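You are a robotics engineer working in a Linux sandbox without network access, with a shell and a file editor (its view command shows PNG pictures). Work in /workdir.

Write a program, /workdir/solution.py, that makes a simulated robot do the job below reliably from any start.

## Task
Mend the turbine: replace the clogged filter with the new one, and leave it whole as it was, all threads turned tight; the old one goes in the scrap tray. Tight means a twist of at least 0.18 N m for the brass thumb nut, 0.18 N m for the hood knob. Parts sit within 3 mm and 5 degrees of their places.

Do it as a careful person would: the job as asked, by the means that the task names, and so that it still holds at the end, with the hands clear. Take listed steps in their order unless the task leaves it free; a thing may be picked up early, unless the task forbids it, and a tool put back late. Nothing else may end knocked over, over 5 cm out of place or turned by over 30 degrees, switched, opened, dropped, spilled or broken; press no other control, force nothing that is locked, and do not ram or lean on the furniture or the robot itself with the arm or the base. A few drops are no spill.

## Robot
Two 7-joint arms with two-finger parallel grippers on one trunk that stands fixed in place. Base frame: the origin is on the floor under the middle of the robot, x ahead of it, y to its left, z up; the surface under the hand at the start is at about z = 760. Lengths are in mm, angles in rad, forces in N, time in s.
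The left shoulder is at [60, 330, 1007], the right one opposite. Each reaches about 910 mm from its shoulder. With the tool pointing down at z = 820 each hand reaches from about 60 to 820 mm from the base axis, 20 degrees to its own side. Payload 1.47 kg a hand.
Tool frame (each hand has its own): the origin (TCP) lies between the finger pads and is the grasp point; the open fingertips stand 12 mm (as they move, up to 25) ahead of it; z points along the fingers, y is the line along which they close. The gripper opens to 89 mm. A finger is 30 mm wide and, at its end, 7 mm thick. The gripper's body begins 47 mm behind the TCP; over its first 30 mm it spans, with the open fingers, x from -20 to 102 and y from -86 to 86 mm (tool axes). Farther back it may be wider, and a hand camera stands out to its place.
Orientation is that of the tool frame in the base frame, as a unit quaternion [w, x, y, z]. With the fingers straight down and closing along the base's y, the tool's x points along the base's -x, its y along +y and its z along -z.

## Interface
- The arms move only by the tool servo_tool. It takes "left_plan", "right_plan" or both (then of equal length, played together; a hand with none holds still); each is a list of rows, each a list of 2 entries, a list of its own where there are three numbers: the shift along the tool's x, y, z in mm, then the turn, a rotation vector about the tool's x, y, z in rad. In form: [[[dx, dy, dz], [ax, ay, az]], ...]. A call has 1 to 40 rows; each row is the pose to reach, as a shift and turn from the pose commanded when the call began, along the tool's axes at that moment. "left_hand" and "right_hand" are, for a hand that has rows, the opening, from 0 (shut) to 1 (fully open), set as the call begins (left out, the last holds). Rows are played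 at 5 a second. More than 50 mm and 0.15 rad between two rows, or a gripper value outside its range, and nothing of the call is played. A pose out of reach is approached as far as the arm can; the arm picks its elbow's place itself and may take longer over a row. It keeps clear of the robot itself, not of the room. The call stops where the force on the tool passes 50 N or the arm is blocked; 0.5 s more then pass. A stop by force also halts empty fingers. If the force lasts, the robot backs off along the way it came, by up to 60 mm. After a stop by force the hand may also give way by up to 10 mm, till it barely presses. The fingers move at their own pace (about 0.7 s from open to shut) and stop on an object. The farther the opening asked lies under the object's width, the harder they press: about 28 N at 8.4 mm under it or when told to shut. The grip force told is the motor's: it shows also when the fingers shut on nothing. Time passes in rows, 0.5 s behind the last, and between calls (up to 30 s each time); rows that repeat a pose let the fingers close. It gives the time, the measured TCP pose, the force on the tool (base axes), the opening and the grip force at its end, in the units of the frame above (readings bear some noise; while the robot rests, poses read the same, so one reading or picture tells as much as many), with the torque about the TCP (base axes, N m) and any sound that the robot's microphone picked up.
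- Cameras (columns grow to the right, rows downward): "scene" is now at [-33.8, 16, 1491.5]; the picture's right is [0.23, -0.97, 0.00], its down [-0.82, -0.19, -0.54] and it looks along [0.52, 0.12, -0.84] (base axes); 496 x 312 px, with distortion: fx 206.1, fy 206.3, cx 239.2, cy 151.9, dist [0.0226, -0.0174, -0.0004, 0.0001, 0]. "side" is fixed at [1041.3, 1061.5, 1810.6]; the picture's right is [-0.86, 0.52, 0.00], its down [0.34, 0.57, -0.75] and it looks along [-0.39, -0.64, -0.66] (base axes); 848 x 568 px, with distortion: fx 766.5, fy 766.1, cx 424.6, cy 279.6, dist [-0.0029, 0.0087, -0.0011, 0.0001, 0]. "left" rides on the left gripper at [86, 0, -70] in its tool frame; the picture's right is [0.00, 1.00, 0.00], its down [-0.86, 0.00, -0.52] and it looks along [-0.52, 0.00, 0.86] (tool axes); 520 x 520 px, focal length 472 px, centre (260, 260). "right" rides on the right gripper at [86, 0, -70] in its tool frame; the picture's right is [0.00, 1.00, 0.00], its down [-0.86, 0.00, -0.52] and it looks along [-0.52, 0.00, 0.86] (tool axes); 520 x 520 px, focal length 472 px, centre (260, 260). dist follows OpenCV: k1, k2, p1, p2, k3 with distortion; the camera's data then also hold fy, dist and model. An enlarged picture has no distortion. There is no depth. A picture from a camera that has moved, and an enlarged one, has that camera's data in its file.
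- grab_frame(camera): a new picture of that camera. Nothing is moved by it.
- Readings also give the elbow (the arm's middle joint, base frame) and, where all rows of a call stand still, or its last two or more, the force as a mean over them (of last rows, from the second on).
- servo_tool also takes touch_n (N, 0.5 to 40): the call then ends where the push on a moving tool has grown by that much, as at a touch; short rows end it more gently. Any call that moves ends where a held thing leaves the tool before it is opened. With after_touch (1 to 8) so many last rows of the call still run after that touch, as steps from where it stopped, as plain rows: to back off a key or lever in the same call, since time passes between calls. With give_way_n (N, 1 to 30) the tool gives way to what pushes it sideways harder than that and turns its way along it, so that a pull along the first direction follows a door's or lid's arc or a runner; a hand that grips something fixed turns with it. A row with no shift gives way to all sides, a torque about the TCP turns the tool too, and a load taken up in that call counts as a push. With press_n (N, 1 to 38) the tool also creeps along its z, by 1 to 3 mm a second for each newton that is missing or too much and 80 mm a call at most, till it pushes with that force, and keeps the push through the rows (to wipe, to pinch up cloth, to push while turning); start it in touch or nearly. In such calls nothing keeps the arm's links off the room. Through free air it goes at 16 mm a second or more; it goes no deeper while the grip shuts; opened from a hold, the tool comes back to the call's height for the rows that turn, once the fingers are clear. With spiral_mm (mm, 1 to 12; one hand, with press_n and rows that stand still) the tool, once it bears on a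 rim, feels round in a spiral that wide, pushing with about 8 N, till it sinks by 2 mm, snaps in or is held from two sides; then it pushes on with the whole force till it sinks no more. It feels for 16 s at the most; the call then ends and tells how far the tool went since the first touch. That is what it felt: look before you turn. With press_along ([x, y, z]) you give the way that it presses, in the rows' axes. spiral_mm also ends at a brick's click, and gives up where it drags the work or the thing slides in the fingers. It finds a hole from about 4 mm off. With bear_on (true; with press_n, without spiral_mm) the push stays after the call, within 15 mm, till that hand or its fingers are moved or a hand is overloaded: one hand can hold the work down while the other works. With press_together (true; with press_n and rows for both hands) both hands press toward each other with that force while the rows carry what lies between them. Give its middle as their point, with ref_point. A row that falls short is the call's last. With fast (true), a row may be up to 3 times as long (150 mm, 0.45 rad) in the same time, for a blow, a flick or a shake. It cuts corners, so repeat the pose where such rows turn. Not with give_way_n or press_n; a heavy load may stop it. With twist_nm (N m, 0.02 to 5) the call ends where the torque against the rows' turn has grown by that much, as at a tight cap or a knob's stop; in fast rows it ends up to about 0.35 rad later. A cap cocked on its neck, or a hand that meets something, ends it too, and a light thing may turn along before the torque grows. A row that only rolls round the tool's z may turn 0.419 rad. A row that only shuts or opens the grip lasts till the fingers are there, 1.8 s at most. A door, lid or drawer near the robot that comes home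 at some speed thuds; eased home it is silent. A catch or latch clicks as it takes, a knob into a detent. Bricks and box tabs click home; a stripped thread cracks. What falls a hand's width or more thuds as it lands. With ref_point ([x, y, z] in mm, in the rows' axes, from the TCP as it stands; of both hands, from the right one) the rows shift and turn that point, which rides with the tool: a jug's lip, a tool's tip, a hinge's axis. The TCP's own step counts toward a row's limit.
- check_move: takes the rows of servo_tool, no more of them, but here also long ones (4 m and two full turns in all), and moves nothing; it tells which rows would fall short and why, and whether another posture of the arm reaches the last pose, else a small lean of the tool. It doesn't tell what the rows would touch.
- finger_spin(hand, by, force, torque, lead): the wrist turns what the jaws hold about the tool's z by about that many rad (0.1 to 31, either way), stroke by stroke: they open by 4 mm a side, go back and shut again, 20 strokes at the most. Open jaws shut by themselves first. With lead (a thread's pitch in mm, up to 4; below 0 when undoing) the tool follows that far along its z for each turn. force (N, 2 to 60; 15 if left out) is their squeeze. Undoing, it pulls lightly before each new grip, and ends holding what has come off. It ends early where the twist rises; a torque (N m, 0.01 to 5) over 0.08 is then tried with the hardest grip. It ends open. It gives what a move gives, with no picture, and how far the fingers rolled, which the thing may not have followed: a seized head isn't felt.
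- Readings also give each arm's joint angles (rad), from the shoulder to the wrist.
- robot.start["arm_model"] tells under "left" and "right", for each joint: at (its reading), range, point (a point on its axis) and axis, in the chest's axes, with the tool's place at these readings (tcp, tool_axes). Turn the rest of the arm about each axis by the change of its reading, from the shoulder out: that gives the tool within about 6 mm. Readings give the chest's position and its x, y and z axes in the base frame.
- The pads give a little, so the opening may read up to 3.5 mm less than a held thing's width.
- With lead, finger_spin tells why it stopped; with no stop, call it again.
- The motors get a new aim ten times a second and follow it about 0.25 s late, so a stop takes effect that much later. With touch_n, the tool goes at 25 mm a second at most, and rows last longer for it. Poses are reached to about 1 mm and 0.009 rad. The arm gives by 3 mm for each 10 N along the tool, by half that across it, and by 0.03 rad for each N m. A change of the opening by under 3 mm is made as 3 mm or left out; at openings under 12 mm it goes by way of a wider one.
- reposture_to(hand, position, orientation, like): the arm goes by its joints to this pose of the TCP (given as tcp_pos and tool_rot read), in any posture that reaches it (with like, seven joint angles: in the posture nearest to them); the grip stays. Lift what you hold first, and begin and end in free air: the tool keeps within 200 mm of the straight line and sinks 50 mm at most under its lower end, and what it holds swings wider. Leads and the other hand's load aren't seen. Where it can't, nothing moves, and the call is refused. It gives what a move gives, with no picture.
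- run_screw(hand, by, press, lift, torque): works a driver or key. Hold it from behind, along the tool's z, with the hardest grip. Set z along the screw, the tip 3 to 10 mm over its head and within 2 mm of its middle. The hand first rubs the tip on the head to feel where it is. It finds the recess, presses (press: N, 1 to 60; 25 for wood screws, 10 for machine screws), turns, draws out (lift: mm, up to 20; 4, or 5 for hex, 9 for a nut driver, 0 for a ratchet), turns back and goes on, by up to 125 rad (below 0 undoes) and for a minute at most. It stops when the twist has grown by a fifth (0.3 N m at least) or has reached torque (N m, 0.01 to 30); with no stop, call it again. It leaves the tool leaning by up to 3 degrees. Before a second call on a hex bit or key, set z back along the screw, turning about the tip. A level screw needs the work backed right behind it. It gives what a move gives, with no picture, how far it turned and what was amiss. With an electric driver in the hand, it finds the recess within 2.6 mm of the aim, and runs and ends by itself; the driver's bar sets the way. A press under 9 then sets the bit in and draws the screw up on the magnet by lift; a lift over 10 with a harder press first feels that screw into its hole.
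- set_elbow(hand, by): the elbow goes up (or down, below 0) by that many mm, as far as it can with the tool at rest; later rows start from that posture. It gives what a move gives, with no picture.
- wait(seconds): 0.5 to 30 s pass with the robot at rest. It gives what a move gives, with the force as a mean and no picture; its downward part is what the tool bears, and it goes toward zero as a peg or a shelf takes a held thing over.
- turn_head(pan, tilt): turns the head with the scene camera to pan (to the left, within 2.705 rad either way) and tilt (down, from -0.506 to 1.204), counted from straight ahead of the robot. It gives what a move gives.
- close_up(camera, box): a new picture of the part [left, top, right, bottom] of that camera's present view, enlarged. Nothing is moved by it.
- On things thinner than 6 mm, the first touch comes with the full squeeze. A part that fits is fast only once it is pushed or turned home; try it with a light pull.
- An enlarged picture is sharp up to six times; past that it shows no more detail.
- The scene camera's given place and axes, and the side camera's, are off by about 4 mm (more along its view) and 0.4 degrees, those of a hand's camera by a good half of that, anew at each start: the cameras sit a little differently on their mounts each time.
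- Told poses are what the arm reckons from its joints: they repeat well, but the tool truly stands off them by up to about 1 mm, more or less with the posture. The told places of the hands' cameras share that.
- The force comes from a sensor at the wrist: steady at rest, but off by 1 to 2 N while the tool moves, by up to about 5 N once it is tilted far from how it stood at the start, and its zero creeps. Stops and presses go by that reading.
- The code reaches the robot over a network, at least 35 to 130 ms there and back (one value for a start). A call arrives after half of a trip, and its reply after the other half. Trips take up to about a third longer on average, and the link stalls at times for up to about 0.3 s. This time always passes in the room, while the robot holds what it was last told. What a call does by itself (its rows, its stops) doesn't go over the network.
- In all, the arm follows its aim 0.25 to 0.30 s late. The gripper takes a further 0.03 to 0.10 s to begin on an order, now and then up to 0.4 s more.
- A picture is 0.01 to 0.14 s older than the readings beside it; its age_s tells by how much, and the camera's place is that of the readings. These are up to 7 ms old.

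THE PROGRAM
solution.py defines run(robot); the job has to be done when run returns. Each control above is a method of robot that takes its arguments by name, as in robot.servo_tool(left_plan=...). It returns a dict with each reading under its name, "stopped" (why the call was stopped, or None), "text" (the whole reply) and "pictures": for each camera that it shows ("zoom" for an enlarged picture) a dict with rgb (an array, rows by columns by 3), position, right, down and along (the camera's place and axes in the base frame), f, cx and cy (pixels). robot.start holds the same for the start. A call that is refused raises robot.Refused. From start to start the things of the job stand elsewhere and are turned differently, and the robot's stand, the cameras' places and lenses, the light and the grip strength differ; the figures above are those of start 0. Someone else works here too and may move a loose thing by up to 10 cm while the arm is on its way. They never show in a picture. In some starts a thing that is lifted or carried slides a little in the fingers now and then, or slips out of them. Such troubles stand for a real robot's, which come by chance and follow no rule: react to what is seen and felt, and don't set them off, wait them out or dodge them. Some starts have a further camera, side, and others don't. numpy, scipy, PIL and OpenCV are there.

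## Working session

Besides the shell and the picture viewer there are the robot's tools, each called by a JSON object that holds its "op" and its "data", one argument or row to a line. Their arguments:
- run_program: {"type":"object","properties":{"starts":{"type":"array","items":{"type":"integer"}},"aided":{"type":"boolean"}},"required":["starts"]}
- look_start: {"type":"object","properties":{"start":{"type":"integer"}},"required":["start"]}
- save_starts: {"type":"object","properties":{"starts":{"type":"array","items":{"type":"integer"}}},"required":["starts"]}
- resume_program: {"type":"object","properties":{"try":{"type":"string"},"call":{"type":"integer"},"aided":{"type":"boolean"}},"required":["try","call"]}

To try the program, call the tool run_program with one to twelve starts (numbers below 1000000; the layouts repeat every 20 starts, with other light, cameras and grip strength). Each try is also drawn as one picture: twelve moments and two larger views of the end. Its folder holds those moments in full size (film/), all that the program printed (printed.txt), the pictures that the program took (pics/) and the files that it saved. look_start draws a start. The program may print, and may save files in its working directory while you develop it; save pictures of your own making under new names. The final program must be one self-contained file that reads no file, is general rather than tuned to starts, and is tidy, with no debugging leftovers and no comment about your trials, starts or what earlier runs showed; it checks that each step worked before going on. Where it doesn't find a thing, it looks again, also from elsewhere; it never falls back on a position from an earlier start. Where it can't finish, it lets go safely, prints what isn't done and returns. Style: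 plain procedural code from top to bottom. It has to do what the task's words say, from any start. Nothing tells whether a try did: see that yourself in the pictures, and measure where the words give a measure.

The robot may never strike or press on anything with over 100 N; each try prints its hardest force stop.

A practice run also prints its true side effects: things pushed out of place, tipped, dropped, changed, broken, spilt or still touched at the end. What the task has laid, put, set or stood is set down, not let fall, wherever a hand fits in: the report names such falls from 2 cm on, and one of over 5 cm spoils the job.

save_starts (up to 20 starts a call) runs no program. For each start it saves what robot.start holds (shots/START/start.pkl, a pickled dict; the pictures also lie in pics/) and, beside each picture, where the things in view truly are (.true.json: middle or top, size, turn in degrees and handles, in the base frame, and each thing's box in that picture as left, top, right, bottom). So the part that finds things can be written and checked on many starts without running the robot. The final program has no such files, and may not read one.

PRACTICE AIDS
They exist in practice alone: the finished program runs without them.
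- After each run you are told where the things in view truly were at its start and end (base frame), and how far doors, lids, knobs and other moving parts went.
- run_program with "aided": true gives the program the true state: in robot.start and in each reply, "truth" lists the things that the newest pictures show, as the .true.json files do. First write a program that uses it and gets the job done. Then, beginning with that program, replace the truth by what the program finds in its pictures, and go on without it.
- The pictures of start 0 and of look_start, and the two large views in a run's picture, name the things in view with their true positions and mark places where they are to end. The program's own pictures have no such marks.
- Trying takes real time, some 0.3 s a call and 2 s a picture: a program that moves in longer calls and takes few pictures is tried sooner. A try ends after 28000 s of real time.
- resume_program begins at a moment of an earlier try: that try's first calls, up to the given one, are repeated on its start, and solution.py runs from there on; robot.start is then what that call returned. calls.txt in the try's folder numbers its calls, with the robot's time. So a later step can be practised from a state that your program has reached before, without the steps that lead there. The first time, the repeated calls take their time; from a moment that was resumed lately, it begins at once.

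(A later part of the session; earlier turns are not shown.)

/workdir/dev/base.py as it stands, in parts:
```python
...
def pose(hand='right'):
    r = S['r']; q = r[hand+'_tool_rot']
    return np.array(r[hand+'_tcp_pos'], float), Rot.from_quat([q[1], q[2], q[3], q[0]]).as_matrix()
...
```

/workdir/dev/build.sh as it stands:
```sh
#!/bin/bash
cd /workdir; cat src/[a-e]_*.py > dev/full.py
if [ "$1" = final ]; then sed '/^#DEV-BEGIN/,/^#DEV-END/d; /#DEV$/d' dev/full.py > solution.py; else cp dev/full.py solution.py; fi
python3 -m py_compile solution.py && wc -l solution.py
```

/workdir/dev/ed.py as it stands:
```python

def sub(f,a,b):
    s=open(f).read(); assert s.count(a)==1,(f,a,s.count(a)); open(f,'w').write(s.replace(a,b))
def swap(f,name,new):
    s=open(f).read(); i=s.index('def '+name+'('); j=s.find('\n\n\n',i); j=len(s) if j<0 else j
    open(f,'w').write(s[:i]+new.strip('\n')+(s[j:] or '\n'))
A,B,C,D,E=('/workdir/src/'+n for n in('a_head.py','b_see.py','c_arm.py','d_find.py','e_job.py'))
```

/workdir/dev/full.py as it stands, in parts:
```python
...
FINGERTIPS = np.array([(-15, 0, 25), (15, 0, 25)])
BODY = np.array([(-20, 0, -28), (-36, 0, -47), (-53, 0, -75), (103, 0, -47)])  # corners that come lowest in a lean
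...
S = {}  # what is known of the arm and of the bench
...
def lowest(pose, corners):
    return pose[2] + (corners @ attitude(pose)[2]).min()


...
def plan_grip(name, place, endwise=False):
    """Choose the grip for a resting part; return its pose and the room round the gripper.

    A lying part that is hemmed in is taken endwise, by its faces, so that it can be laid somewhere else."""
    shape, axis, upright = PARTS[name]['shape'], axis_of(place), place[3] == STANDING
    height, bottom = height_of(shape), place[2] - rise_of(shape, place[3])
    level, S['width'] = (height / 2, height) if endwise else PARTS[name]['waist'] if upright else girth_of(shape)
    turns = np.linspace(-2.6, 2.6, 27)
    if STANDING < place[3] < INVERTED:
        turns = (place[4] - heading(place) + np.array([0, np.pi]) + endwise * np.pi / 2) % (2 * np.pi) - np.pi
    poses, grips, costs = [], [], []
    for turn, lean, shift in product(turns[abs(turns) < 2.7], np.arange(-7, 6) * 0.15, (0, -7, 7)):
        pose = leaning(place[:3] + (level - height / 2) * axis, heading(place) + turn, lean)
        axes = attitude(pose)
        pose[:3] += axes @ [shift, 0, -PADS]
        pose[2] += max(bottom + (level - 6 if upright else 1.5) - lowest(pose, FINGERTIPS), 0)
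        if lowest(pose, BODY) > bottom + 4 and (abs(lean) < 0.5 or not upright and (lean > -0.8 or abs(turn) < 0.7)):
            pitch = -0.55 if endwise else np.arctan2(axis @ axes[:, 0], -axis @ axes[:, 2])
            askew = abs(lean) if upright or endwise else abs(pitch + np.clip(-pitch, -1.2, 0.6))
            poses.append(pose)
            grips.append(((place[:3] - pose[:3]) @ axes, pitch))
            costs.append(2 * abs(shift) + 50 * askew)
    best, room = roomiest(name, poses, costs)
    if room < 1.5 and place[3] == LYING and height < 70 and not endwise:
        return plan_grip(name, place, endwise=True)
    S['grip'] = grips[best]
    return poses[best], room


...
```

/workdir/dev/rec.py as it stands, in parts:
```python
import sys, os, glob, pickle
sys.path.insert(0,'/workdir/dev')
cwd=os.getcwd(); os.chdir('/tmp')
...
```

```bash
cd /workdir && head -c 29000 src/e_job*
```

```text
# ---------------------------------------------------------------- handling parts

def close_on(name):
    set_fingers(0.0)
    if abs(reading('width') - S['width']) > 2.5:
        raise Setback('the fingers did not close on the %s' % name)
    S['held'] = name


def let_go():
    """Open the fingers round the part and draw them off it."""
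    S['held'] = None
    set_fingers(max(reading('width'), S['width']) + 14)
    feel_to(S['pose'][2] + 25, force=8.0, step=5.0)


def parking_spot(name):
    """A place on bare table, far from its edges and from other things, and within easy reach."""
    shape = PARTS[name]['shape']
    radius, may_tip = radius_of(shape), abs(S['grip'][1]) > 0.5
    spots, extent = S['map'][:, :2], S['map'][:, 2]
    reach = np.maximum(stretch(spots), stretch(spots, S['worker']))
    gaps = np.where((extent > radius + 12) & (surface(spots) == TABLE) & (reach < EASY_REACH), 60.0, 0.0)
    gaps *= 1 + may_tip * height_of(shape) / 120
    for other, place in S['loose'].items():
        gaps = np.minimum(gaps, np.linalg.norm(spots - place[:2], axis=1) - radius - radius_of(PARTS[other]['shape']))
    merit = np.minimum(extent, 85) + 1.5 * gaps - 0.08 * np.linalg.norm(spots - S['stud'], axis=1)
    ranking = np.argsort(0.3 * np.maximum(reach - 600, 0) - merit)
    for least_room in (15, 5):
        for best in ranking[gaps[ranking] > least_room][:300]:
            if plan_release(np.r_[spots[best], TABLE])[1] > least_room:
                return np.r_[spots[best], TABLE]
    raise Setback('there is no free place for the %s' % name)


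def set_down(spot):
    """Stand the held part on this spot, feeling for the surface."""
    name = S['held']
    pose = plan_release(spot)[0]
    carry(raised(pose, HOVER))
    gauge_held()
    pose = pose_for(spot, pose[3])
    if move(np.r_[pose[:2], S['pose'][2], pose[3:]]):
        feel_to(pose[2] - min(15, lowest(pose, BODY) - spot[2] - 3))
    if np.linalg.norm((S['pose'] - pose)[:3]) > 12:
        S['map'][np.linalg.norm(S['map'][:, :2] - spot[:2], axis=1) < 60, 2] = 0
        raise Setback('the %s did not come to stand' % name)
    note('set down', name, spot, 'dz', S['pose'][2] - pose[2], 'tilt', held_place(pose)[3]) #DEV
    S['loose'][name] = held_place(S['pose'])
    let_go()


def within_grasp(name):
    return search(name) and plan_grip(name, S['loose'][name])[1] > 1.5


def grasp(name):
    pose = plan_grip(name, S['loose'][name])[0]
    note('grip pose', name, pose, S['grip'], 'room', plan_grip(name, S['loose'][name])[1]) #DEV
    set_fingers(S['width'] + 14)
    travel(raised(pose, 20))
    move(pose, step=3.0, touch_n=4.0)
    if np.linalg.norm((S['pose'] - pose)[:3]) > 4:
        raise Setback('the fingers did not get round the %s' % name)
    close_on(name)
    del S['loose'][name]
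    move(raised(S['pose'], HOVER), step=10.0)


def pick_up(name):
    """Take a part that rests on the bench; one that the working hand cannot get at is first moved by the other."""
    if not within_grasp(name):
        change_hand('left' if S['worker'] == 'right' else 'right')
        if not within_grasp(name):
            raise Setback('neither hand can find and reach the %s' % name)
        grasp(name)
        set_down(parking_spot(name))
        change_hand(S['worker'])
        if not within_grasp(name):
            raise Setback('the %s is still out of reach' % name)
    grasp(name)


def comes_up():
    """Pull lightly on the held part; True if it follows, else the pull is taken off again."""
    start, level = S['pose'], measured()[2]
    if move(raised(start, 10.0), step=1.0, settle=1, touch_n=5.0) and measured()[2] > level + 4:
        return True
    move(start)
    return False


def unscrew(name):
    """Break the held part loose, run it up its thread, and end holding it free."""
    pitch = PARTS[name]['pitch']
    S['held'] = None
    spin(-3, pitch, 0.45)
    for _ in range(10):
        ended = spin(-31, pitch, 0.08)
        if 'come off' in ended:
            close_on(name)
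        elif ended:
            # Where it catches, it is eased back and then turned on under a light pull.
            move(stud_pose(S['pose'][2]))
            close_on(name)
            move(turned(S['pose'], -1.1), twist_nm=0.15)
            move(raised(S['pose'], 1.5))
            move(turned(raised(S['pose'], 0.7), 2.6), twist_nm=0.45)
        if ended and comes_up():
            return
        S['held'] = None
    raise Setback('the %s does not come off its thread' % name)


def lift_off_stud(name):
    if feel_to(S['pose'][2] + STUD_TIP + 12 - held_foot(S['pose']), force=10.0, step=4.0):
        raise Setback('the %s does not lift off the stud' % name)
    S['stack'].remove(name)


def take_off(name, foot):
    """Take the top part off the stud, unscrewing it if it is on a thread."""
    part = PARTS[name]
    seated = np.r_[S['stud'], part['seat']]
    if np.linalg.norm(foot - seated) < 3.5:
        foot = seated
    level, S['width'] = part['waist']
    pose = leaning(foot + (level + PADS) * UP, heading(foot) - np.pi / 2 * ('pitch' in part))
    S['grip'] = ((PADS + level - height_of(part['shape']) / 2) * UP, 0.0)
    set_fingers(S['width'] + 14)
    move(raised(pose, max(20.0, STUD_TIP + 35 - pose[2])))
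    if feel_to(pose[2], force=4.0, step=3.0) and S['pose'][2] > pose[2] + 3:
        raise Setback('the fingers met something beside the %s' % name)
    close_on(name)
    if 'pitch' in part and (foot is seated or not comes_up()):
        unscrew(name)
    lift_off_stud(name)


def get_hold(name):
    """Take the part from the stud or from the bench, wherever it is."""
    if name in S['stack']:
        sight_stud()
        foot = sight_on_stud(name)
        if foot is not None:
            return take_off(name, foot)
        S['stack'].remove(name)
        S['loose'][name] = standing(PARTS[name]['shape'], np.r_[S['stud'], DECK])
    pick_up(name)


def put_on(name):
    """Lower the held part over the stud, down to its seat or to the start of its thread."""
    part = PARTS[name]
    bearing = heading(S['stud']) + 2.4 * ('pitch' in part)
    rest = np.r_[S['stud'], part['seat'] + part.get('thread', 0.0)]
    carry(raised(pose_for(rest, bearing), STUD_TIP + 16 - rest[2]))
    pic = hand_picture()
    case, support = fit_straight(pic, CASE_EDGES, [*S['stud'], S['case turn']], 30, 0.1)
    record('check', 'case', pic, case, support) #DEV
    if support < 0.22 or np.linalg.norm(case[:2] - S['stud']) > 5:
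        raise Setback('the turbine is no longer where it stood')
    if not gauge_held():
        raise Setback('the %s sits askew in the fingers' % name)
    pose = pose_for(rest, bearing)
    if not move(raised(pose, STUD_TIP + 5 - rest[2]), step=4.0, settle=1):
        raise Setback('the arm fell short of the stud')
    S['stack'].append(name)
    for _ in range(3):
        touched = feel_to(pose[2] - 16)
        note('touch', name, touched, 'dz', S['pose'][2] - pose[2], (measured() - pose)[:2]) #DEV
        if not touched:
            raise Setback('the %s met no seat' % name)
        if S['pose'][2] < pose[2] + 2.0:
            return
        move(S['pose'], press_n=8.0, spiral_mm=3.0)
        move(raised(S['pose'], 1.5))
    raise Setback('the %s does not go down the stud' % name)


def screw_tight(name):
    """Start the held part on its thread, and turn it until the twist is reached."""
    part, bearing = PARTS[name], S['pose'][3]
    spot = np.r_[S['stud'], part['seat']]
    offset = S['pose'] - pose_for(spot, bearing)
    move(*[pose_for(spot, bearing - turn) + offset for turn in np.linspace(0.12, 4.8, 40)], press_n=4.0, twist_nm=0.25)
    if comes_up():
        if part.get('even') and offset[2] < part['thread'] / 2:  # it slid past the thread, so it is upside down
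            S['grip'] = (S['grip'][0], np.pi)
        raise Setback('the %s did not catch its thread' % name)
    S['held'] = None
    set_fingers(S['width'] + 12)
    hold = part['seat'] + part['waist'][0] + PADS
    move(stud_pose(hold + part['thread'] - part['pitch'], np.pi / 2))
    ended = ''
    for _ in range(5):
        ended = ended or spin(31, part['pitch'], TWIST)
    if 'torque asked' not in ended:
        raise Setback('the %s does not get tight' % name)
    note('tight', name, 'dz', S['pose'][2] - hold) #DEV


# ---------------------------------------------------------------- the job

def find(name):
    """Look the bench over, choose the hand, and sight the turbine with it."""
    for hand in SHOULDERS:
        park(hand)
    survey()
    S['worker'] = 'right' if stretch(S['stud'], 'right') < max(635, stretch(S['stud'], 'left')) else 'left'
    use_hand(S['worker'])
    if not calibrate():
        raise Setback('the hand camera did not see the %s well enough' % name)


def remove(name):
    """Take the part off and park it; if it slipped on the way and came to stand on the table, it stays there."""
    if name in S['loose'] and search(name):
        if S['loose'][name][3] == STANDING and surface(S['loose'][name][:2]) == TABLE:
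            return
    get_hold(name)
    set_down(parking_spot(name))


def hold_upright(name):
    """Take the part; one that lies askew in the fingers is first stood on the table and taken anew."""
    get_hold(name)
    for _ in range(5):
        if abs(S['grip'][1]) < 0.2:
            return
        set_down(parking_spot(name))
        pick_up(name)
    raise Setback('the %s does not come upright' % name)


def sight_tray():
    """Bring the held part over the tray, and renew the tray's place."""
    for go, height, turn in [(carry, 40, 0.0)] + [(travel, 110, turn) for turn in (0.0, 0.0, 2.1, -2.1, 0.0)]:
        go(raised(pose_for(np.r_[S['tray'][:2], TRAY_FLOOR], heading(S['tray']) + turn), height))
        pic = hand_picture()
        tray, support = fit_straight(pic, TRAY_EDGES, S['tray'], 120, 0.8)
        record('tray', 'tray', pic, tray, support) #DEV
        if support > 0.3:
            moved, S['tray'] = np.linalg.norm((tray - S['tray'])[:2]), tray
            if moved < 15:
                return
    raise Setback('the scrap tray was not seen')


def in_tray(name, pic):
    place, support = fit_resting(pic, name, S['tray'], 25)
    record('scrapped', name, pic, place, support) #DEV
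    return place[3] == STANDING and support > 0.52


def scrap(name):
    hold_upright(name)
    sight_tray()
    set_down(np.r_[S['tray'][:2], TRAY_FLOOR])
    if not in_tray(name, hand_picture()):
        raise Setback('the %s does not rest in the tray' % name)


def check(name):
    """See that the scrapped part is still in the tray; if not, put it back."""
    park(S['hand'])
    if not in_tray(name, head_picture(around(S['tray'], 90, TABLE, TABLE + 60))):
        scrap(name)


def install(name):
    if name not in S['stack'] and not S['sighted']:
        if not sight_stud():
            raise Setback('the tip of the stud was not seen')
    S['sighted'] = False
    hold_upright(name)
    put_on(name)
    if 'pitch' in PARTS[name]:
        screw_tight(name)
    let_go()
    S['sighted'] = sight_stud()
    foot = sight_on_stud(name)
    if foot is None or np.linalg.norm(foot - [*S['stud'], PARTS[name]['seat']]) > 3.5:
        raise Setback('the %s is not in its seat' % name)


def put_away(name):
    """Stand on the bench what is still held, unless it is fast on the stud, and take the open fingers clear."""
    if S['held'] and name in S['stack'] and comes_up():
        lift_off_stud(name)
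    if S['held'] and name not in S['stack']:
        set_down(parking_spot(name))
    else:
        let_go()


def put_down_here(name):
    """Lower what is still held until it meets something, and take the open fingers clear."""
    if S['held']:
        feel_to(S['pose'][2] + TABLE - 10 - held_foot(S['pose']))
        if name not in S['stack']:
            S['loose'][name] = held_place(S['pose'])
    let_go()


def worked(step, name):
    try:
        step(name)
    except (Setback, S['robot'].Refused) as trouble:
        print('Setback:', trouble)
        note('SETBACK', trouble) #DEV
        return False
    return True


def free_hand(name):
    for way in (put_away, put_away, put_down_here):
        if worked(way, name):
            break
    worked(change_hand, S['worker'])
    if name in S['loose'] and np.linalg.norm(S['loose'][name][:2] - S['stud']) < 15:  # it fell back on the stud
        del S['loose'][name]
        S['stack'].append(name)


def attempt(step, name):
    """Try a step up to six times, freeing the hand after each setback; True once it has worked."""
    for _ in range(6):
        if worked(step, name):
            return True
        free_hand(name)
    return False


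STEPS = [(find, 'turbine'), (remove, 'knob'), (remove, 'hood'), (remove, 'nut'), (remove, 'plate'),
         (scrap, 'old filter'), (install, 'new filter'), (install, 'plate'), (install, 'nut'), (install, 'hood'),
         (install, 'knob'), (check, 'old filter')]


def work(steps):
    for number, (step, name) in enumerate(steps):
        S['step'] = len(STEPS) - len(steps) + number #DEV
        if not attempt(step, name):
            print('Not done:', ', '.join('%s the %s' % (left.__name__, what) for left, what in steps[number:]))
            break
    else:
        print('Done.')
    attempt(park, S['hand'])


def run(robot):
    robot = Spy(robot) #DEV
    S.update(robot=robot, reading=robot.start, worker='right', held=None, width=0.0, sighted=False, mount=np.zeros(6),
             loose={}, stack=['old filter', 'plate', 'nut', 'hood', 'knob'])
    S['head shift'] = np.zeros(2)
    try: work(STEPS) #DEV
    finally: dump() #DEV
    return #DEV
    work(STEPS)
```

```bash
cd /workdir && cp -r src old/src_039 && cat > /tmp/e1.py <<'EOF'
import sys; sys.path.insert(0,'/workdir/dev')
from ed import *
sub(C, """    for turn, lean, shift in product(turns[abs(turns) < 2.7], np.arange(-7, 6) * 0.15, (0, -7, 7)):
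""", """    for turn, lean, shift in product(turns[abs(turns) < 2.95].clip(-2.7, 2.7), np.arange(-7, 6) * 0.15, (0, -7, 7)):
""")
sub(C, """        pose[2] += max(bottom + (level - 6 if upright else 1.5) - lowest(pose, FINGERTIPS), 0)
        if lowest(pose, BODY) > bottom + 4 and (abs(lean) < 0.5 or not upright and (lean > -0.8 or abs(turn) < 0.7)):
""", """        lift = max(bottom + (level - 6 if upright else 1.5) - lowest(pose, FINGERTIPS), 0)
        pose[2] += lift
        if lowest(pose, BODY) > bottom + 4 and (lift < 6 or not upright) and (lean > -0.8 or abs(turn) < 0.7):
""")
sub(C, """            costs.append(2 * abs(shift) + 50 * askew)
""", """            costs.append(2 * abs(shift) + 50 * askew + 3 * lift * upright)
""")
sub(E, "np.linalg.norm(case[:2] - S['stud']) > 5:", "np.linalg.norm(case[:2] - S['stud']) > 8:")
EOF
python3 /tmp/e1.py && dev/build.sh && ls runs | tail -15 && cat dev/parksim.py | head -40
```

```text
1376 solution.py
037_start97
037_start98
038_start82
039_start64
039_start80
039_start82
039_start84
039_start86
039_start89
039_start92
039_start93
039_start94
039_start96
039_start97
039_start98
from rec import *
full.note=lambda *a: None
ims=[]; seen=set()
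for run in sorted(glob.glob('/workdir/runs/'+sys.argv[1]),reverse=True):
    lay=int(run.split('start')[1])%20
    if lay in seen and lay not in(4,18) or not os.path.exists(run+'/snap.pkl'): continue
    R=records(run)
    if not R or R[0]['tag']!='case' or R[0]['call']>30: continue
    seen.add(lay); F=files(run); c=max(k for k in F if k<R[0]['call']); restore(run,R[0]['call']-1)
    full.head_picture=lambda pts: load(F[c])
    map_bare_table(); out=[]
    for n in ('knob','hood','nut','plate'):
        part=PARTS[n]; level,S['width']=part['waist']; S['held']=n; S['stack'].remove(n)
        S['grip']=((PADS+level-height_of(part['shape'])/2)*UP,0.0)
        try: spot=parking_spot(n)
        except Setback as e: out.append('FAIL '+n); break
        out.append('%s %s r%.0f'%(n,spot[:2].astype(int),plan_release(spot)[1])); S['loose'][n]=standing(part['shape'],spot)
    S['held']=None
    out.append('| rooms '+' '.join('%.0f'%plan_grip(n,S['loose'][n])[1] for n in S['loose']))
    print(run[-11:],lay,S['hand'][0],*out)
    im=np.zeros((440,1000,3),np.uint8); P=lambda xy:(int(450-xy[1]),int(720-xy[0]))
    for x,y,e in S['map']: cv2.circle(im,P((x,y)),5,(int(min(e,80)*3),)*3,-1)
    for p in obstacles(): cv2.circle(im,P(p),2,(0,120,255),-1)
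    cv2.circle(im,P(SHOULDERS[S['hand']]),690,(255,100,0),2); cv2.putText(im,str(lay),(5,40),0,1.3,(0,255,0),2)
    ims.append(cv2.resize(im,None,fx=.42,fy=.42,interpolation=cv2.INTER_AREA))
sheet(ims,4)
```

```bash
cd /workdir && sed -i "s/'%.0f'%plan_grip(n,S\['loose'\]\[n\])\[1\] for n/'%.0f\/%.2f'%(plan_grip(n,S['loose'][n])[1],S['grip'][1]) for n/" dev/parksim.py && timeout 560 python3 dev/parksim.py '03[79]_*' 2>&1 | cut -c1-220; grep -n '^INJECT' solution.py
```

```text
039_start98 18 l knob [462   0] r27 hood [ 462 -119] r71 nut [450 120] r19 plate [ 462 -227] r26 | rooms 30/0.00 26/0.00 71/0.00 19/0.00 26/0.00
039_start97 17 r knob [ 459 -361] r45 hood [ 579 -385] r27 nut [ 483 -457] r26 plate [ 567 -517] r29 | rooms 7/0.00 27/0.00 27/0.00 26/0.00 29/0.00
039_start96 16 r knob [ 585 -373] r49 hood [ 645 -469] r28 nut [ 537 -445] r24 plate [ 513 -157] r29 | rooms 35/0.00 25/0.00 28/0.00 24/0.00 29/0.00
039_start94 14 r knob [ 492 -371] r49 hood [ 588 -431] r29 nut [ 456 -455] r32 plate [ 420 -155] r30 | rooms 31/0.00 28/0.00 29/0.00 32/0.00 30/0.00
039_start93 13 r knob [ 463 -269] r45 hood [ 523 -365] r25 nut [ 379 -245] r46 plate [ 391 -353] r39 | rooms 7/-0.15 26/0.00 25/0.00 44/0.00 39/0.00
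039_start92 12 r knob [ 516 -313] r48 hood [ 576 -409] r29 nut [ 432 -289] r50 plate [ 444 -397] r32 | rooms 27/0.00 28/0.00 29/0.00 45/0.00 32/0.00
039_start89 9 r knob [ 482 -310] r48 hood [ 566 -394] r29 nut [ 446 -394] r26 plate [ 482 -490] r30 | rooms 28/0.00 24/0.00 29/0.00 26/0.00 30/0.00
039_start86 6 r knob [ 399 -367] r45 hood [ 519 -391] r30 nut [ 423 -463] r25 plate [ 507 -523] r33 | rooms 26/0.00 27/0.00 30/0.00 25/0.00 33/0.00
039_start84 4 l knob [452 -61] r28 hood [464 202] r29 nut [ 452 -169] r27 plate [ 440 -241] r29 | rooms 17/0.00 28/0.00 29/0.00 28/0.00 29/0.00
039_start82 2 r knob [ 453 -264] r50 hood [ 573 -276] r28 nut [ 489 -348] r27 plate [ 573 -408] r31 | rooms 13/0.00 25/0.00 28/0.00 27/0.00 31/0.00
039_start80 0 r knob [ 350 -248] r54 hood [ 470 -260] r30 nut [ 386 -332] r27 plate [ 470 -392] r29 | rooms 9/-0.15 26/0.00 30/0.00 27/0.00 29/0.00
039_start64 4 l knob [463 -57] r26 hood [475 195] r26 nut [ 463 -153] r28 plate [ 451 -237] r29 | rooms 19/0.00 26/0.00 26/0.00 26/0.00 29/0.00
037_start98 18 l knob [462   0] r27 hood [ 462 -119] r71 nut [450 120] r19 plate [ 462 -227] r26 | rooms 30/0.00 26/0.00 71/0.00 19/0.00 26/0.00
037_start95 15 r knob [ 587 -430] r48 hood [ 623 -538] r52 nut [ 671 -442] r24 plate [ 515 -226] r24 | rooms 27/0.00 28/0.00 52/0.00 24/0.00 24/0.00
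037_start84 4 l knob [452 -49] r27 hood [464 202] r30 nut [ 440 -145] r39 plate [ 440 -241] r32 | rooms 18/0.00 27/0.00 30/0.00 39/0.00 32/0.00
037_start64 4 l knob [463 -57] r26 hood [475 195] r26 nut [ 463 -153] r28 plate [ 451 -237] r29 | rooms 19/0.00 26/0.00 26/0.00 26/0.00 29/0.00
70:INJECT = 0; DEV = {}
```

{"op": "run_program", "data": {
  "starts": [100,101,102,103,104,105,106,107,108,109,110,111],
  "aided": false
}}

```text
start 100: the program ran to its end; ended at 1251 s after 304 calls; force stops 0; side effects: none; picture: runs/040_start100/film.png
truly, at the start (base frame, mm): new filter middle [409.0, 217.0, 782.0], turned 162.0 degrees; filter hood middle [425.0, 70.0, 884.0], turned -90.0 degrees; hood knob middle [425.0, 70.0, 942.0], turned -90.0 degrees; scrap tray top [440.0, -120.0, 764.0], turned -90.0 degrees; rack pole middle [598.0, 92.0, 874.0], turned 161.0 degrees; spray turbine middle [425.0, 77.0, 851.0], turned -90.0 degrees; scrap tray middle [440.0, -120.0, 772.0], turned -90.0 degrees
truly, at the end (base frame, mm): new filter middle [425.0, 70.0, 861.0], turned -54.0 degrees; filter hood middle [426.0, 70.0, 884.0], turned 142.0 degrees; hood knob middle [425.0, 70.0, 942.0], turned -51.0 degrees; clogged filter middle [443.0, -119.0, 786.0], turned -86.0 degrees; scrap tray top [440.0, -120.0, 764.0], turned -90.0 degrees; spray turbine leaflet middle [419.0, 480.0, 893.0], turned -90.0 degrees
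Setback: the hood slipped from the fingers
Setback: the plate slipped from the fingers
Done.

start 101: the program ran to its end; ended at 1207 s after 290 calls; force stops 0; side effects: none; picture: runs/040_start101/film.png
truly, at the start (base frame, mm): new filter middle [409.0, 151.0, 782.0], turned -35.0 degrees; filter hood middle [525.0, 70.0, 884.0], turned -90.0 degrees; hood knob middle [525.0, 70.0, 942.0], turned -90.0 degrees; scrap tray top [540.0, -120.0, 764.0], turned -90.0 degrees; scrap tray middle [540.0, -120.0, 772.0], turned -90.0 degrees
truly, at the end (base frame, mm): new filter middle [525.0, 70.0, 861.0], turned 164.0 degrees; filter hood middle [526.0, 70.0, 884.0], turned -94.0 degrees; hood knob middle [525.0, 70.0, 942.0], turned -56.0 degrees; clogged filter middle [539.0, -120.0, 786.0], turned -72.0 degrees; scrap tray top [540.0, -120.0, 764.0], turned -90.0 degrees; spray turbine leaflet middle [478.0, 423.0, 893.0], turned -93.0 degrees
Done.

start 102: the program ran to its end; ended at 1291 s after 307 calls; force stops 0; side effects: none; picture: runs/040_start102/film.png
truly, at the start (base frame, mm): new filter middle [412.0, 164.0, 782.0], turned 92.0 degrees; filter hood middle [525.0, 70.0, 884.0], turned -90.0 degrees; hood knob middle [525.0, 70.0, 942.0], turned -90.0 degrees; scrap tray top [540.0, -120.0, 764.0], turned -90.0 degrees; spray turbine leaflet middle [485.0, 427.0, 893.0], turned -88.0 degrees; spray turbine middle [525.0, 77.0, 851.0], turned -90.0 degrees; rack pole middle [684.0, 268.0, 874.0], turned -152.0 degrees
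truly, at the end (base frame, mm): new filter middle [525.0, 70.0, 861.0], turned -151.0 degrees; filter hood middle [526.0, 70.0, 884.0], turned -93.0 degrees; hood knob middle [525.0, 70.0, 942.0], turned -54.0 degrees; clogged filter middle [539.0, -119.0, 786.0], turned -73.0 degrees; scrap tray top [540.0, -120.0, 764.0], turned -90.0 degrees; spray turbine leaflet middle [485.0, 427.0, 893.0], turned -88.0 degrees
Setback: the hood slipped from the fingers
Done.

start 103: the program ran to its end; ended at 1246 s after 295 calls; force stops 0; side effects: none; picture: runs/040_start103/film.png
truly, at the start (base frame, mm): new filter middle [448.0, -63.0, 782.0], turned 114.0 degrees; filter hood middle [575.0, -80.0, 884.0], turned -90.0 degrees; hood knob middle [575.0, -80.0, 942.0], turned -90.0 degrees; scrap tray top [590.0, -270.0, 764.0], turned -90.0 degrees
truly, at the end (base frame, mm): new filter middle [575.0, -80.0, 861.0], turned 128.0 degrees; filter hood middle [575.0, -80.0, 884.0], turned -89.0 degrees; hood knob middle [575.0, -80.0, 942.0], turned -73.0 degrees; clogged filter middle [589.0, -269.0, 786.0], turned -64.0 degrees; scrap tray top [590.0, -270.0, 764.0], turned -90.0 degrees
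Done.

start 104: the program ran to its end; ended at 1193 s after 321 calls; force stops 0; side effects: none; picture: runs/040_start104/film.png
truly, at the start (base frame, mm): new filter middle [452.0, 84.0, 782.0], turned -172.0 degrees; filter hood middle [575.0, 70.0, 884.0], turned -90.0 degrees; hood knob middle [575.0, 70.0, 942.0], turned -90.0 degrees; scrap tray top [590.0, -120.0, 764.0], turned -90.0 degrees; spray turbine middle [575.0, 77.0, 851.0], turned -90.0 degrees
truly, at the end (base frame, mm): new filter middle [575.0, 70.0, 861.0], turned 121.0 degrees; filter hood middle [575.0, 70.0, 884.0], turned -65.0 degrees; hood knob middle [575.0, 70.0, 942.0], turned -66.0 degrees; clogged filter middle [591.0, -121.0, 786.0], turned -115.0 degrees; scrap tray top [590.0, -120.0, 764.0], turned -90.0 degrees
Setback: the nut slipped from the fingers
Setback: the fingers did not get round the hood
Done.

start 105: the program ran to its end; ended at 1179 s after 287 calls; force stops 0; side effects: none; picture: runs/040_start105/film.png
truly, at the start (base frame, mm): new filter middle [355.0, 54.0, 782.0], turned 122.0 degrees; filter hood middle [475.0, -30.0, 884.0], turned -90.0 degrees; hood knob middle [475.0, -30.0, 942.0], turned -90.0 degrees; scrap tray top [490.0, -220.0, 764.0], turned -90.0 degrees; rack pole middle [634.0, 168.0, 874.0], turned -152.0 degrees; spray turbine leaflet middle [463.0, 348.0, 893.0], turned -82.0 degrees
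truly, at the end (base frame, mm): new filter middle [475.0, -30.0, 861.0], turned 152.0 degrees; filter hood middle [475.0, -30.0, 884.0], turned -90.0 degrees; hood knob middle [475.0, -30.0, 942.0], turned -61.0 degrees; clogged filter middle [489.0, -219.0, 786.0], turned -77.0 degrees; scrap tray top [490.0, -220.0, 764.0], turned -90.0 degrees; spray turbine leaflet middle [463.0, 348.0, 893.0], turned -82.0 degrees
Done.

start 106: the program ran to its end; ended at 1233 s after 304 calls; force stops 0; side effects: none; picture: runs/040_start106/film.png
truly, at the start (base frame, mm): new filter middle [352.0, -114.0, 782.0], turned 174.0 degrees; filter hood middle [475.0, -30.0, 884.0], turned -90.0 degrees; hood knob middle [475.0, -30.0, 942.0], turned -90.0 degrees; scrap tray top [490.0, -220.0, 764.0], turned -90.0 degrees; spray turbine middle [475.0, -23.0, 851.0], turned -90.0 degrees; rack pole middle [634.0, 168.0, 874.0], turned -152.0 degrees; rack pole middle [648.0, -8.0, 874.0], turned 161.0 degrees
truly, at the end (base frame, mm): new filter middle [475.0, -30.0, 861.0], turned 177.0 degrees; filter hood middle [476.0, -30.0, 884.0], turned -90.0 degrees; hood knob middle [475.0, -30.0, 942.0], turned -49.0 degrees; clogged filter middle [489.0, -218.0, 786.0], turned -77.0 degrees; scrap tray top [490.0, -220.0, 764.0], turned -90.0 degrees; spray turbine leaflet middle [429.0, 367.0, 893.0], turned -85.0 degrees
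Setback: the fingers did not close on the knob
Done.

start 107: the program ran to its end; ended at 1204 s after 286 calls; force stops 0; side effects: none; picture: runs/040_start107/film.png
truly, at the start (base frame, mm): new filter middle [371.0, -70.0, 782.0], turned 116.0 degrees; filter hood middle [525.0, -80.0, 884.0], turned -90.0 degrees; hood knob middle [525.0, -80.0, 942.0], turned -90.0 degrees; scrap tray top [540.0, -270.0, 764.0], turned -90.0 degrees; spray turbine leaflet middle [485.0, 332.0, 893.0], turned -88.0 degrees; spray turbine middle [525.0, -73.0, 851.0], turned -90.0 degrees; rack pole middle [684.0, 118.0, 874.0], turned -152.0 degrees; scrap tray middle [540.0, -270.0, 772.0], turned -90.0 degrees; rack pole middle [698.0, -58.0, 874.0], turned 161.0 degrees
truly, at the end (base frame, mm): new filter middle [525.0, -80.0, 861.0], turned 106.0 degrees; filter hood middle [525.0, -80.0, 884.0], turned -89.0 degrees; hood knob middle [525.0, -80.0, 942.0], turned -67.0 degrees; clogged filter middle [539.0, -269.0, 786.0], turned -65.0 degrees; scrap tray top [540.0, -270.0, 764.0], turned -90.0 degrees
Done.

start 108: the program ran to its end; ended at 1212 s after 287 calls; force stops 0; side effects: none; picture: runs/040_start108/film.png
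truly, at the start (base frame, mm): new filter middle [399.0, 109.0, 782.0], turned -42.0 degrees; filter hood middle [525.0, 20.0, 884.0], turned -90.0 degrees; hood knob middle [525.0, 20.0, 942.0], turned -90.0 degrees; scrap tray top [540.0, -170.0, 764.0], turned -90.0 degrees
truly, at the end (base frame, mm): new filter middle [525.0, 20.0, 861.0], turned -20.0 degrees; filter hood middle [525.0, 20.0, 884.0], turned 155.0 degrees; hood knob middle [525.0, 20.0, 942.0], turned -56.0 degrees; clogged filter middle [539.0, -170.0, 786.0], turned -74.0 degrees; scrap tray top [540.0, -170.0, 764.0], turned -90.0 degrees
Done.

start 109: the program ran to its end; ended at 1194 s after 287 calls; force stops 0; side effects: none; picture: runs/040_start109/film.png
truly, at the start (base frame, mm): new filter middle [414.0, 117.0, 782.0], turned -166.0 degrees; filter hood middle [525.0, 20.0, 884.0], turned -90.0 degrees; hood knob middle [525.0, 20.0, 942.0], turned -90.0 degrees; scrap tray top [540.0, -170.0, 764.0], turned -90.0 degrees; spray turbine middle [525.0, 27.0, 851.0], turned -90.0 degrees; rack pole middle [684.0, 218.0, 874.0], turned -152.0 degrees; rack pole middle [698.0, 42.0, 874.0], turned 161.0 degrees; spray turbine leaflet middle [524.0, 399.0, 893.0], turned -92.0 degrees
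truly, at the end (base frame, mm): new filter middle [525.0, 20.0, 861.0], turned -134.0 degrees; filter hood middle [525.0, 20.0, 884.0], turned -90.0 degrees; hood knob middle [525.0, 20.0, 942.0], turned -61.0 degrees; clogged filter middle [539.0, -171.0, 786.0], turned -74.0 degrees; scrap tray top [540.0, -170.0, 764.0], turned -90.0 degrees
Done.

start 110: the program ran to its end; ended at 1260 s after 297 calls; force stops 0; side effects: none; picture: runs/040_start110/film.png
truly, at the start (base frame, mm): new filter middle [365.0, 70.0, 782.0], turned -93.0 degrees; filter hood middle [475.0, 120.0, 884.0], turned -90.0 degrees; hood knob middle [475.0, 120.0, 942.0], turned -90.0 degrees; scrap tray top [490.0, -70.0, 764.0], turned -90.0 degrees; scrap tray middle [490.0, -70.0, 772.0], turned -90.0 degrees; spray turbine middle [475.0, 127.0, 851.0], turned -90.0 degrees
truly, at the end (base frame, mm): new filter middle [475.0, 120.0, 861.0], turned -42.0 degrees; filter hood middle [475.0, 121.0, 884.0], turned -88.0 degrees; hood knob middle [475.0, 120.0, 942.0], turned -51.0 degrees; clogged filter middle [492.0, -68.0, 786.0], turned -83.0 degrees; scrap tray top [490.0, -70.0, 764.0], turned -90.0 degrees; spray turbine leaflet middle [444.0, 508.0, 893.0], turned -88.0 degrees
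Done.

start 111: the program ran to its end; ended at 1251 s after 288 calls; force stops 0; side effects: none; picture: runs/040_start111/film.png
truly, at the start (base frame, mm): new filter middle [462.0, -10.0, 782.0], turned 111.0 degrees; filter hood middle [575.0, -30.0, 884.0], turned -90.0 degrees; hood knob middle [575.0, -30.0, 942.0], turned -90.0 degrees; scrap tray top [590.0, -220.0, 764.0], turned -90.0 degrees; spray turbine middle [575.0, -23.0, 851.0], turned -90.0 degrees; spray turbine leaflet middle [575.0, 311.0, 893.0], turned -96.0 degrees
truly, at the end (base frame, mm): new filter middle [575.0, -30.0, 861.0], turned -35.0 degrees; filter hood middle [575.0, -31.0, 884.0], turned -90.0 degrees; hood knob middle [575.0, -30.0, 942.0], turned -62.0 degrees; clogged filter middle [589.0, -221.0, 786.0], turned -63.0 degrees; scrap tray top [590.0, -220.0, 764.0], turned -90.0 degrees
Done.
```

View /workdir/runs/040_start100/film.png

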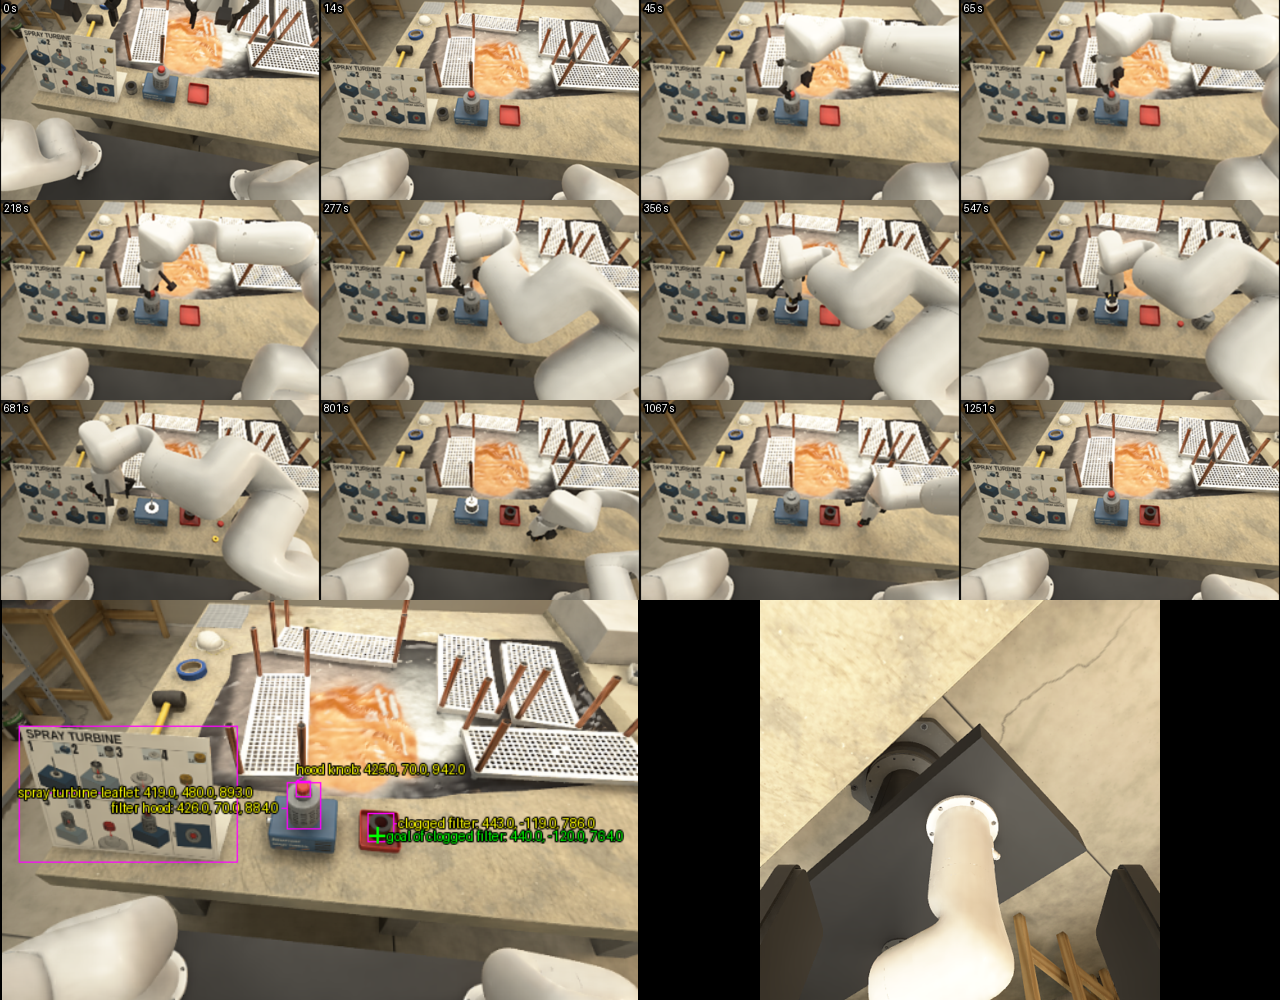

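```bash
cd /workdir; for s in 100 102 104 106; do echo "== $s"; grep -n -B4 -A7 SETBACK runs/040_start$s/log.txt | grep -v ' tilt [0-9.]* \[' | cut -c1-210; done
```

```text
== 100
62-   #67 284s servo {'touch_n': 4.0} [425.4, 71.6, 945.1] j -1.3 -0.7 1.8 1.7 0.7 1.3 -0.5 F [-0.4, -0.5, 0.0] Tz 0.01 w 53.8  
63-   #68 285s servo  [425.5, 71.4, 945.3] j -1.3 -0.7 1.8 1.7 0.7 1.3 -0.5 F [-0.6, -0.4, 0.0] Tz 0.01 w 39.0  
64-   #69 292s servo {'touch_n': 10.0} [425.6, 71.5, 1064.2] j -1.3 -0.6 1.7 1.4 0.6 1.6 -0.4 F [-0.4, -0.4, -0.8] Tz 0.0 w 39.0  
65-   #70 300s servo  [487.5, -353.2, 888.1] j -1.7 -1.0 1.4 2.2 1.0 1.3 1.8 F [-0.5, 0.0, 0.1] Tz 0.01 w 0.0 stopped in row 37 (right hand): the held thing left the tool; the commanded pose is now the measured
66:#70 300s SETBACK the hood slipped from the fingers
67-   #71 301s servo  [487.6, -353.4, 887.9] j -1.7 -1.0 1.4 2.2 1.0 1.3 1.8 F [-0.6, -0.3, -0.1] Tz 0.01 w 53.1  
68-   #72 303s servo {'touch_n': 8.0} [487.2, -353.1, 913.3] j -1.7 -1.0 1.4 2.2 0.9 1.4 1.8 F [-0.5, -0.4, -0.1] Tz 0.01 w 53.1  
69-   #73 304s servo  [487.2, -353.1, 913.2] j -1.7 -1.0 1.4 2.2 0.9 1.4 1.8 F [-0.6, -0.4, -0.2] Tz 0.01 w 89.0  
70-   #74 313s servo  [449.1, -314.3, 1000.1] j -0.7 -0.4 0.6 2.2 0.2 1.2 -2.5 F [-0.3, -0.2, 0.1] Tz 0.01 w 89.0  
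71-   #75 314s servo  [448.9, -313.2, 1000.0] j -0.7 -0.4 0.7 2.2 0.2 1.2 -2.5 F [-0.6, -0.3, 0.1] Tz 0.01 w 89.0  
--
116-   #111 578s servo  [425.1, 71.7, 977.1] j -1.6 -0.3 2.4 1.7 0.2 1.2 -0.2 F [-0.1, -0.5, 0.2] Tz 0.02 w 37.8  
117-   #112 583s servo {'touch_n': 4.0} [425.3, 71.9, 912.4] j -1.6 -0.4 2.4 1.8 0.3 1.1 -0.2 F [-0.5, -0.2, 0.5] Tz 0.01 w 37.8  
118-   #113 584s servo  [425.7, 71.8, 912.9] j -1.6 -0.4 2.4 1.8 0.3 1.1 -0.2 F [0.8, -1.3, 0.8] Tz 0.01 w 23.0  
119-   #114 588s servo {'touch_n': 10.0} [424.7, 72.1, 969.0] j -1.6 -0.3 2.3 1.7 0.3 1.2 -0.2 F [-0.3, -0.3, 0.3] Tz 0.0 w 0.0 stopped in row 15 (right hand): the held thing left the tool; the commanded pose i
120:#114 588s SETBACK the plate slipped from the fingers
121-   #115 589s servo  [425.1, 71.7, 969.2] j -1.6 -0.3 2.3 1.7 0.3 1.2 -0.2 F [-0.2, -0.3, 0.4] Tz 0.01 w 36.8  
122-   #116 591s servo {'touch_n': 8.0} [424.4, 72.2, 994.6] j -1.6 -0.3 2.3 1.7 0.2 1.3 -0.2 F [-0.3, -0.3, 0.3] Tz 0.01 w 36.8  
123-   #117 592s servo  [424.6, 72.1, 994.4] j -1.6 -0.3 2.3 1.7 0.2 1.3 -0.2 F [-0.2, -0.3, 0.3] Tz 0.01 w 88.3  
124-   #118 594s servo  [425.1, 71.7, 1045.1] j -1.6 -0.3 2.3 1.5 0.2 1.4 -0.2 F [-0.3, -0.2, 0.3] Tz 0.01 w 88.3  
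125-#119 594s case case pic 119 [425.84  72.44   0.01] support 0.71 
126-   #120 596s servo  [426.0, 72.4, 994.5] j -1.6 -0.3 2.3 1.7 0.2 1.3 -0.2 F [-0.3, -0.4, 0.4] Tz 0.02 w 88.3  
127-#121 596s tip tip pic 121 [424.98  71.64 942.  ] support 0.51 
== 102
262-   #238 1026s servo {'touch_n': 4.0} [580.7, -364.8, 869.9] j 0.1 0.3 -0.2 2.0 0.1 0.9 2.4 F [-0.5, -0.3, -0.1] Tz -0.01 w 54.1  
263-   #239 1027s servo  [580.9, -364.9, 870.2] j 0.1 0.3 -0.2 2.0 0.1 0.9 2.4 F [-0.2, -0.4, -0.1] Tz -0.01 w 39.7  
264-   #240 1028s servo  [581.1, -364.7, 888.6] j 0.1 0.3 -0.2 1.9 0.1 0.9 2.4 F [-0.2, -0.4, -0.3] Tz -0.02 w 40.0  
265-   #241 1028s servo  [581.1, -364.7, 888.7] j 0.1 0.3 -0.2 1.9 0.1 0.9 2.4 F [-0.4, -0.2, -0.3] Tz -0.02 w 0.0 stopped in row 1 (right hand): the held thing left the tool; the commanded pose is now the meas
266:#241 1028s SETBACK the hood slipped from the fingers
267-   #242 1030s servo  [581.0, -364.7, 888.6] j 0.1 0.3 -0.2 1.9 0.1 0.9 2.4 F [-0.3, -0.3, -0.1] Tz -0.02 w 53.1  
268-   #243 1031s servo {'touch_n': 8.0} [581.2, -364.6, 914.0] j 0.1 0.2 -0.2 1.9 0.0 1.0 2.4 F [-0.4, -0.4, -0.6] Tz -0.01 w 53.1  
269-   #244 1033s servo  [581.2, -364.6, 914.2] j 0.1 0.2 -0.2 1.9 0.0 1.0 2.4 F [-0.6, -0.3, -0.6] Tz -0.02 w 89.0  
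270-   #245 1039s servo  [524.0, 69.0, 1044.7] j 0.5 0.5 0.4 1.1 -0.2 1.5 0.1 F [-0.4, -0.4, -0.3] Tz -0.01 w 89.0  
271-#246 1039s case case pic 246 [525.46  69.44   0.  ] support 0.75 
272-   #247 1041s servo  [525.6, 69.1, 994.7] j 0.4 0.5 0.4 1.3 -0.2 1.4 0.1 F [-0.5, -0.3, -0.1] Tz -0.01 w 89.0  
273-#248 1041s tip tip pic 248 [524.23  68.91 942.  ] support 0.44 
== 104
215-   #202 704s servo  [460.7, -174.5, 810.3] j 0.7 0.8 0.3 1.4 -0.3 1.0 0.2 F [-0.5, 0.7, 0.3] Tz -0.01 w 41.2  
216-   #203 706s servo {'touch_n': 4.0} [460.5, -174.5, 786.2] j 0.7 0.8 0.3 1.4 -0.3 1.0 0.2 F [-0.4, 0.7, 0.3] Tz 0.0 w 41.2  
217-   #204 707s servo  [460.6, -174.5, 786.3] j 0.7 0.8 0.3 1.4 -0.3 1.0 0.2 F [-0.1, 0.8, 0.7] Tz 0.0 w 26.8  
218-   #205 708s servo  [460.7, -174.8, 805.0] j 0.7 0.8 0.3 1.4 -0.3 1.0 0.2 F [-0.6, 1.0, 0.5] Tz 0.0 w 0.0 stopped in row 2 (left hand): the held thing left the tool; the commanded pose is now the measured o
219:#205 708s SETBACK the nut slipped from the fingers
220-   #206 710s servo  [460.7, -174.9, 804.9] j 0.7 0.8 0.3 1.4 -0.3 1.0 0.2 F [-0.6, 0.8, 0.4] Tz -0.01 w 41.2  
221-   #207 711s servo {'touch_n': 8.0} [460.5, -174.6, 829.8] j 0.7 0.8 0.3 1.4 -0.3 1.0 0.1 F [-0.5, 0.6, 0.2] Tz -0.01 w 41.2  
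222-   #208 713s servo  [460.6, -174.6, 829.9] j 0.7 0.8 0.3 1.4 -0.3 1.0 0.1 F [-0.5, 0.6, 0.1] Tz 0.0 w 88.4  
223-   #209 716s servo  [573.6, 70.3, 1044.9] j 0.3 0.4 0.2 1.4 -0.1 1.4 0.0 F [-0.7, 0.8, 0.3] Tz -0.01 w 88.4  
224-#210 716s case case pic 210 [574.6   69.89   0.  ] support 0.73 
225-   #211 718s servo  [574.5, 70.3, 994.9] j 0.3 0.4 0.2 1.5 -0.1 1.3 0.1 F [-0.3, 0.7, 0.1] Tz 0.0 w 88.4  
226-#212 718s tip tip pic 212 [573.9   69.73 942.  ] support 0.51 
--
271-#249 932s grip pose hood [461.53 196.88 870.     0.08  -0.     0.  ] (array([ 0. ,  0. , 60.5]), np.float64(0.0)) room 26.1
272-   #250 934s servo  [461.5, 196.8, 919.2] j 0.1 -0.1 0.3 2.3 0.0 0.9 -1.2 F [-0.5, 0.9, 0.4] Tz 0.02 w 54.0  
273-   #251 938s servo  [461.6, 196.3, 898.1] j -0.0 -0.1 0.3 2.3 0.0 0.9 0.4 F [-0.5, 0.7, 0.7] Tz 0.01 w 54.0  
274-   #252 940s servo {'touch_n': 4.0} [461.5, 197.4, 880.1] j -0.0 -0.0 0.3 2.4 0.0 0.8 0.4 F [-0.7, 1.1, 1.3] Tz 0.0 w 54.0 stopped in row 9 (left hand): the force on the tool changed by as much as was asked
275:#252 940s SETBACK the fingers did not get round the hood
276-   #253 941s servo  [461.4, 197.4, 880.0] j -0.0 -0.0 0.3 2.4 0.0 0.8 0.4 F [-0.5, 0.7, 0.6] Tz 0.01 w 68.0  
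277-   #254 943s servo {'touch_n': 8.0} [461.2, 196.8, 905.0] j -0.0 -0.1 0.3 2.3 0.0 0.9 0.4 F [-0.5, 0.7, 0.4] Tz 0.02 w 68.0  
278-   #255 944s servo  [461.2, 196.8, 905.0] j -0.0 -0.1 0.3 2.3 0.0 0.9 0.4 F [-0.4, 0.8, 0.5] Tz 0.02 w 88.8  
279-   #256 947s servo  [574.8, 69.6, 1044.6] j 0.2 0.4 0.4 1.4 -0.1 1.4 0.1 F [-0.4, 0.8, 0.4] Tz 0.01 w 88.8  
280-#257 947s case case pic 257 [574.92  70.08  -0.  ] support 0.72 
281-   #258 949s servo  [574.6, 70.0, 994.7] j 0.1 0.4 0.4 1.5 -0.1 1.3 0.1 F [-0.3, 0.9, 0.7] Tz 0.01 w 88.8  
282-#259 949s tip tip pic 259 [573.95  69.97 942.  ] support 0.49 
== 106
283-   #260 1020s servo  [398.5, -357.8, 829.5] j 0.2 -0.2 -0.3 2.7 -0.1 0.6 -1.1 F [-1.0, 1.2, 0.2] Tz -0.02 w 43.2  
284-   #261 1023s servo  [398.1, -356.8, 815.2] j 0.1 -0.1 -0.2 2.7 -0.1 0.6 0.0 F [-0.7, 1.0, 0.1] Tz -0.02 w 43.2  
285-   #262 1026s servo {'touch_n': 4.0} [397.9, -357.4, 786.8] j 0.1 -0.1 -0.2 2.7 -0.0 0.5 0.0 F [-0.8, 1.2, 0.1] Tz -0.02 w 43.2  
286-   #263 1027s servo  [397.8, -357.4, 786.8] j 0.1 -0.1 -0.2 2.7 -0.0 0.5 0.0 F [-0.7, 1.2, 0.2] Tz -0.02 w 0.0  
287:#263 1027s SETBACK the fingers did not close on the knob
288-   #264 1028s servo  [397.8, -357.4, 786.8] j 0.1 -0.1 -0.2 2.7 -0.0 0.5 0.0 F [-0.7, 1.1, 0.2] Tz -0.02 w 42.8  
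289-   #265 1030s servo {'touch_n': 8.0} [398.7, -357.3, 812.6] j 0.1 -0.1 -0.2 2.7 -0.0 0.6 0.0 F [-1.1, 0.7, -0.3] Tz -0.02 w 42.8  
290-   #266 1031s servo  [398.8, -357.3, 812.4] j 0.1 -0.1 -0.2 2.7 -0.0 0.6 0.0 F [-1.2, 0.5, -0.3] Tz -0.02 w 88.7  
291-   #267 1035s servo  [475.2, -29.3, 1044.7] j 0.5 0.1 0.2 1.7 -0.0 1.3 0.0 F [-1.1, 0.6, 0.0] Tz -0.02 w 88.7  
292-#268 1035s case case pic 268 [477.38 -29.63  -0.  ] support 0.62 
293-   #269 1038s servo  [476.8, -30.0, 994.7] j 0.5 0.1 0.2 1.8 -0.0 1.2 0.0 F [-0.7, 0.8, 0.3] Tz -0.02 w 88.7  
294-#270 1038s tip tip pic 270 [476.31 -29.95 942.  ] support 0.59 
```

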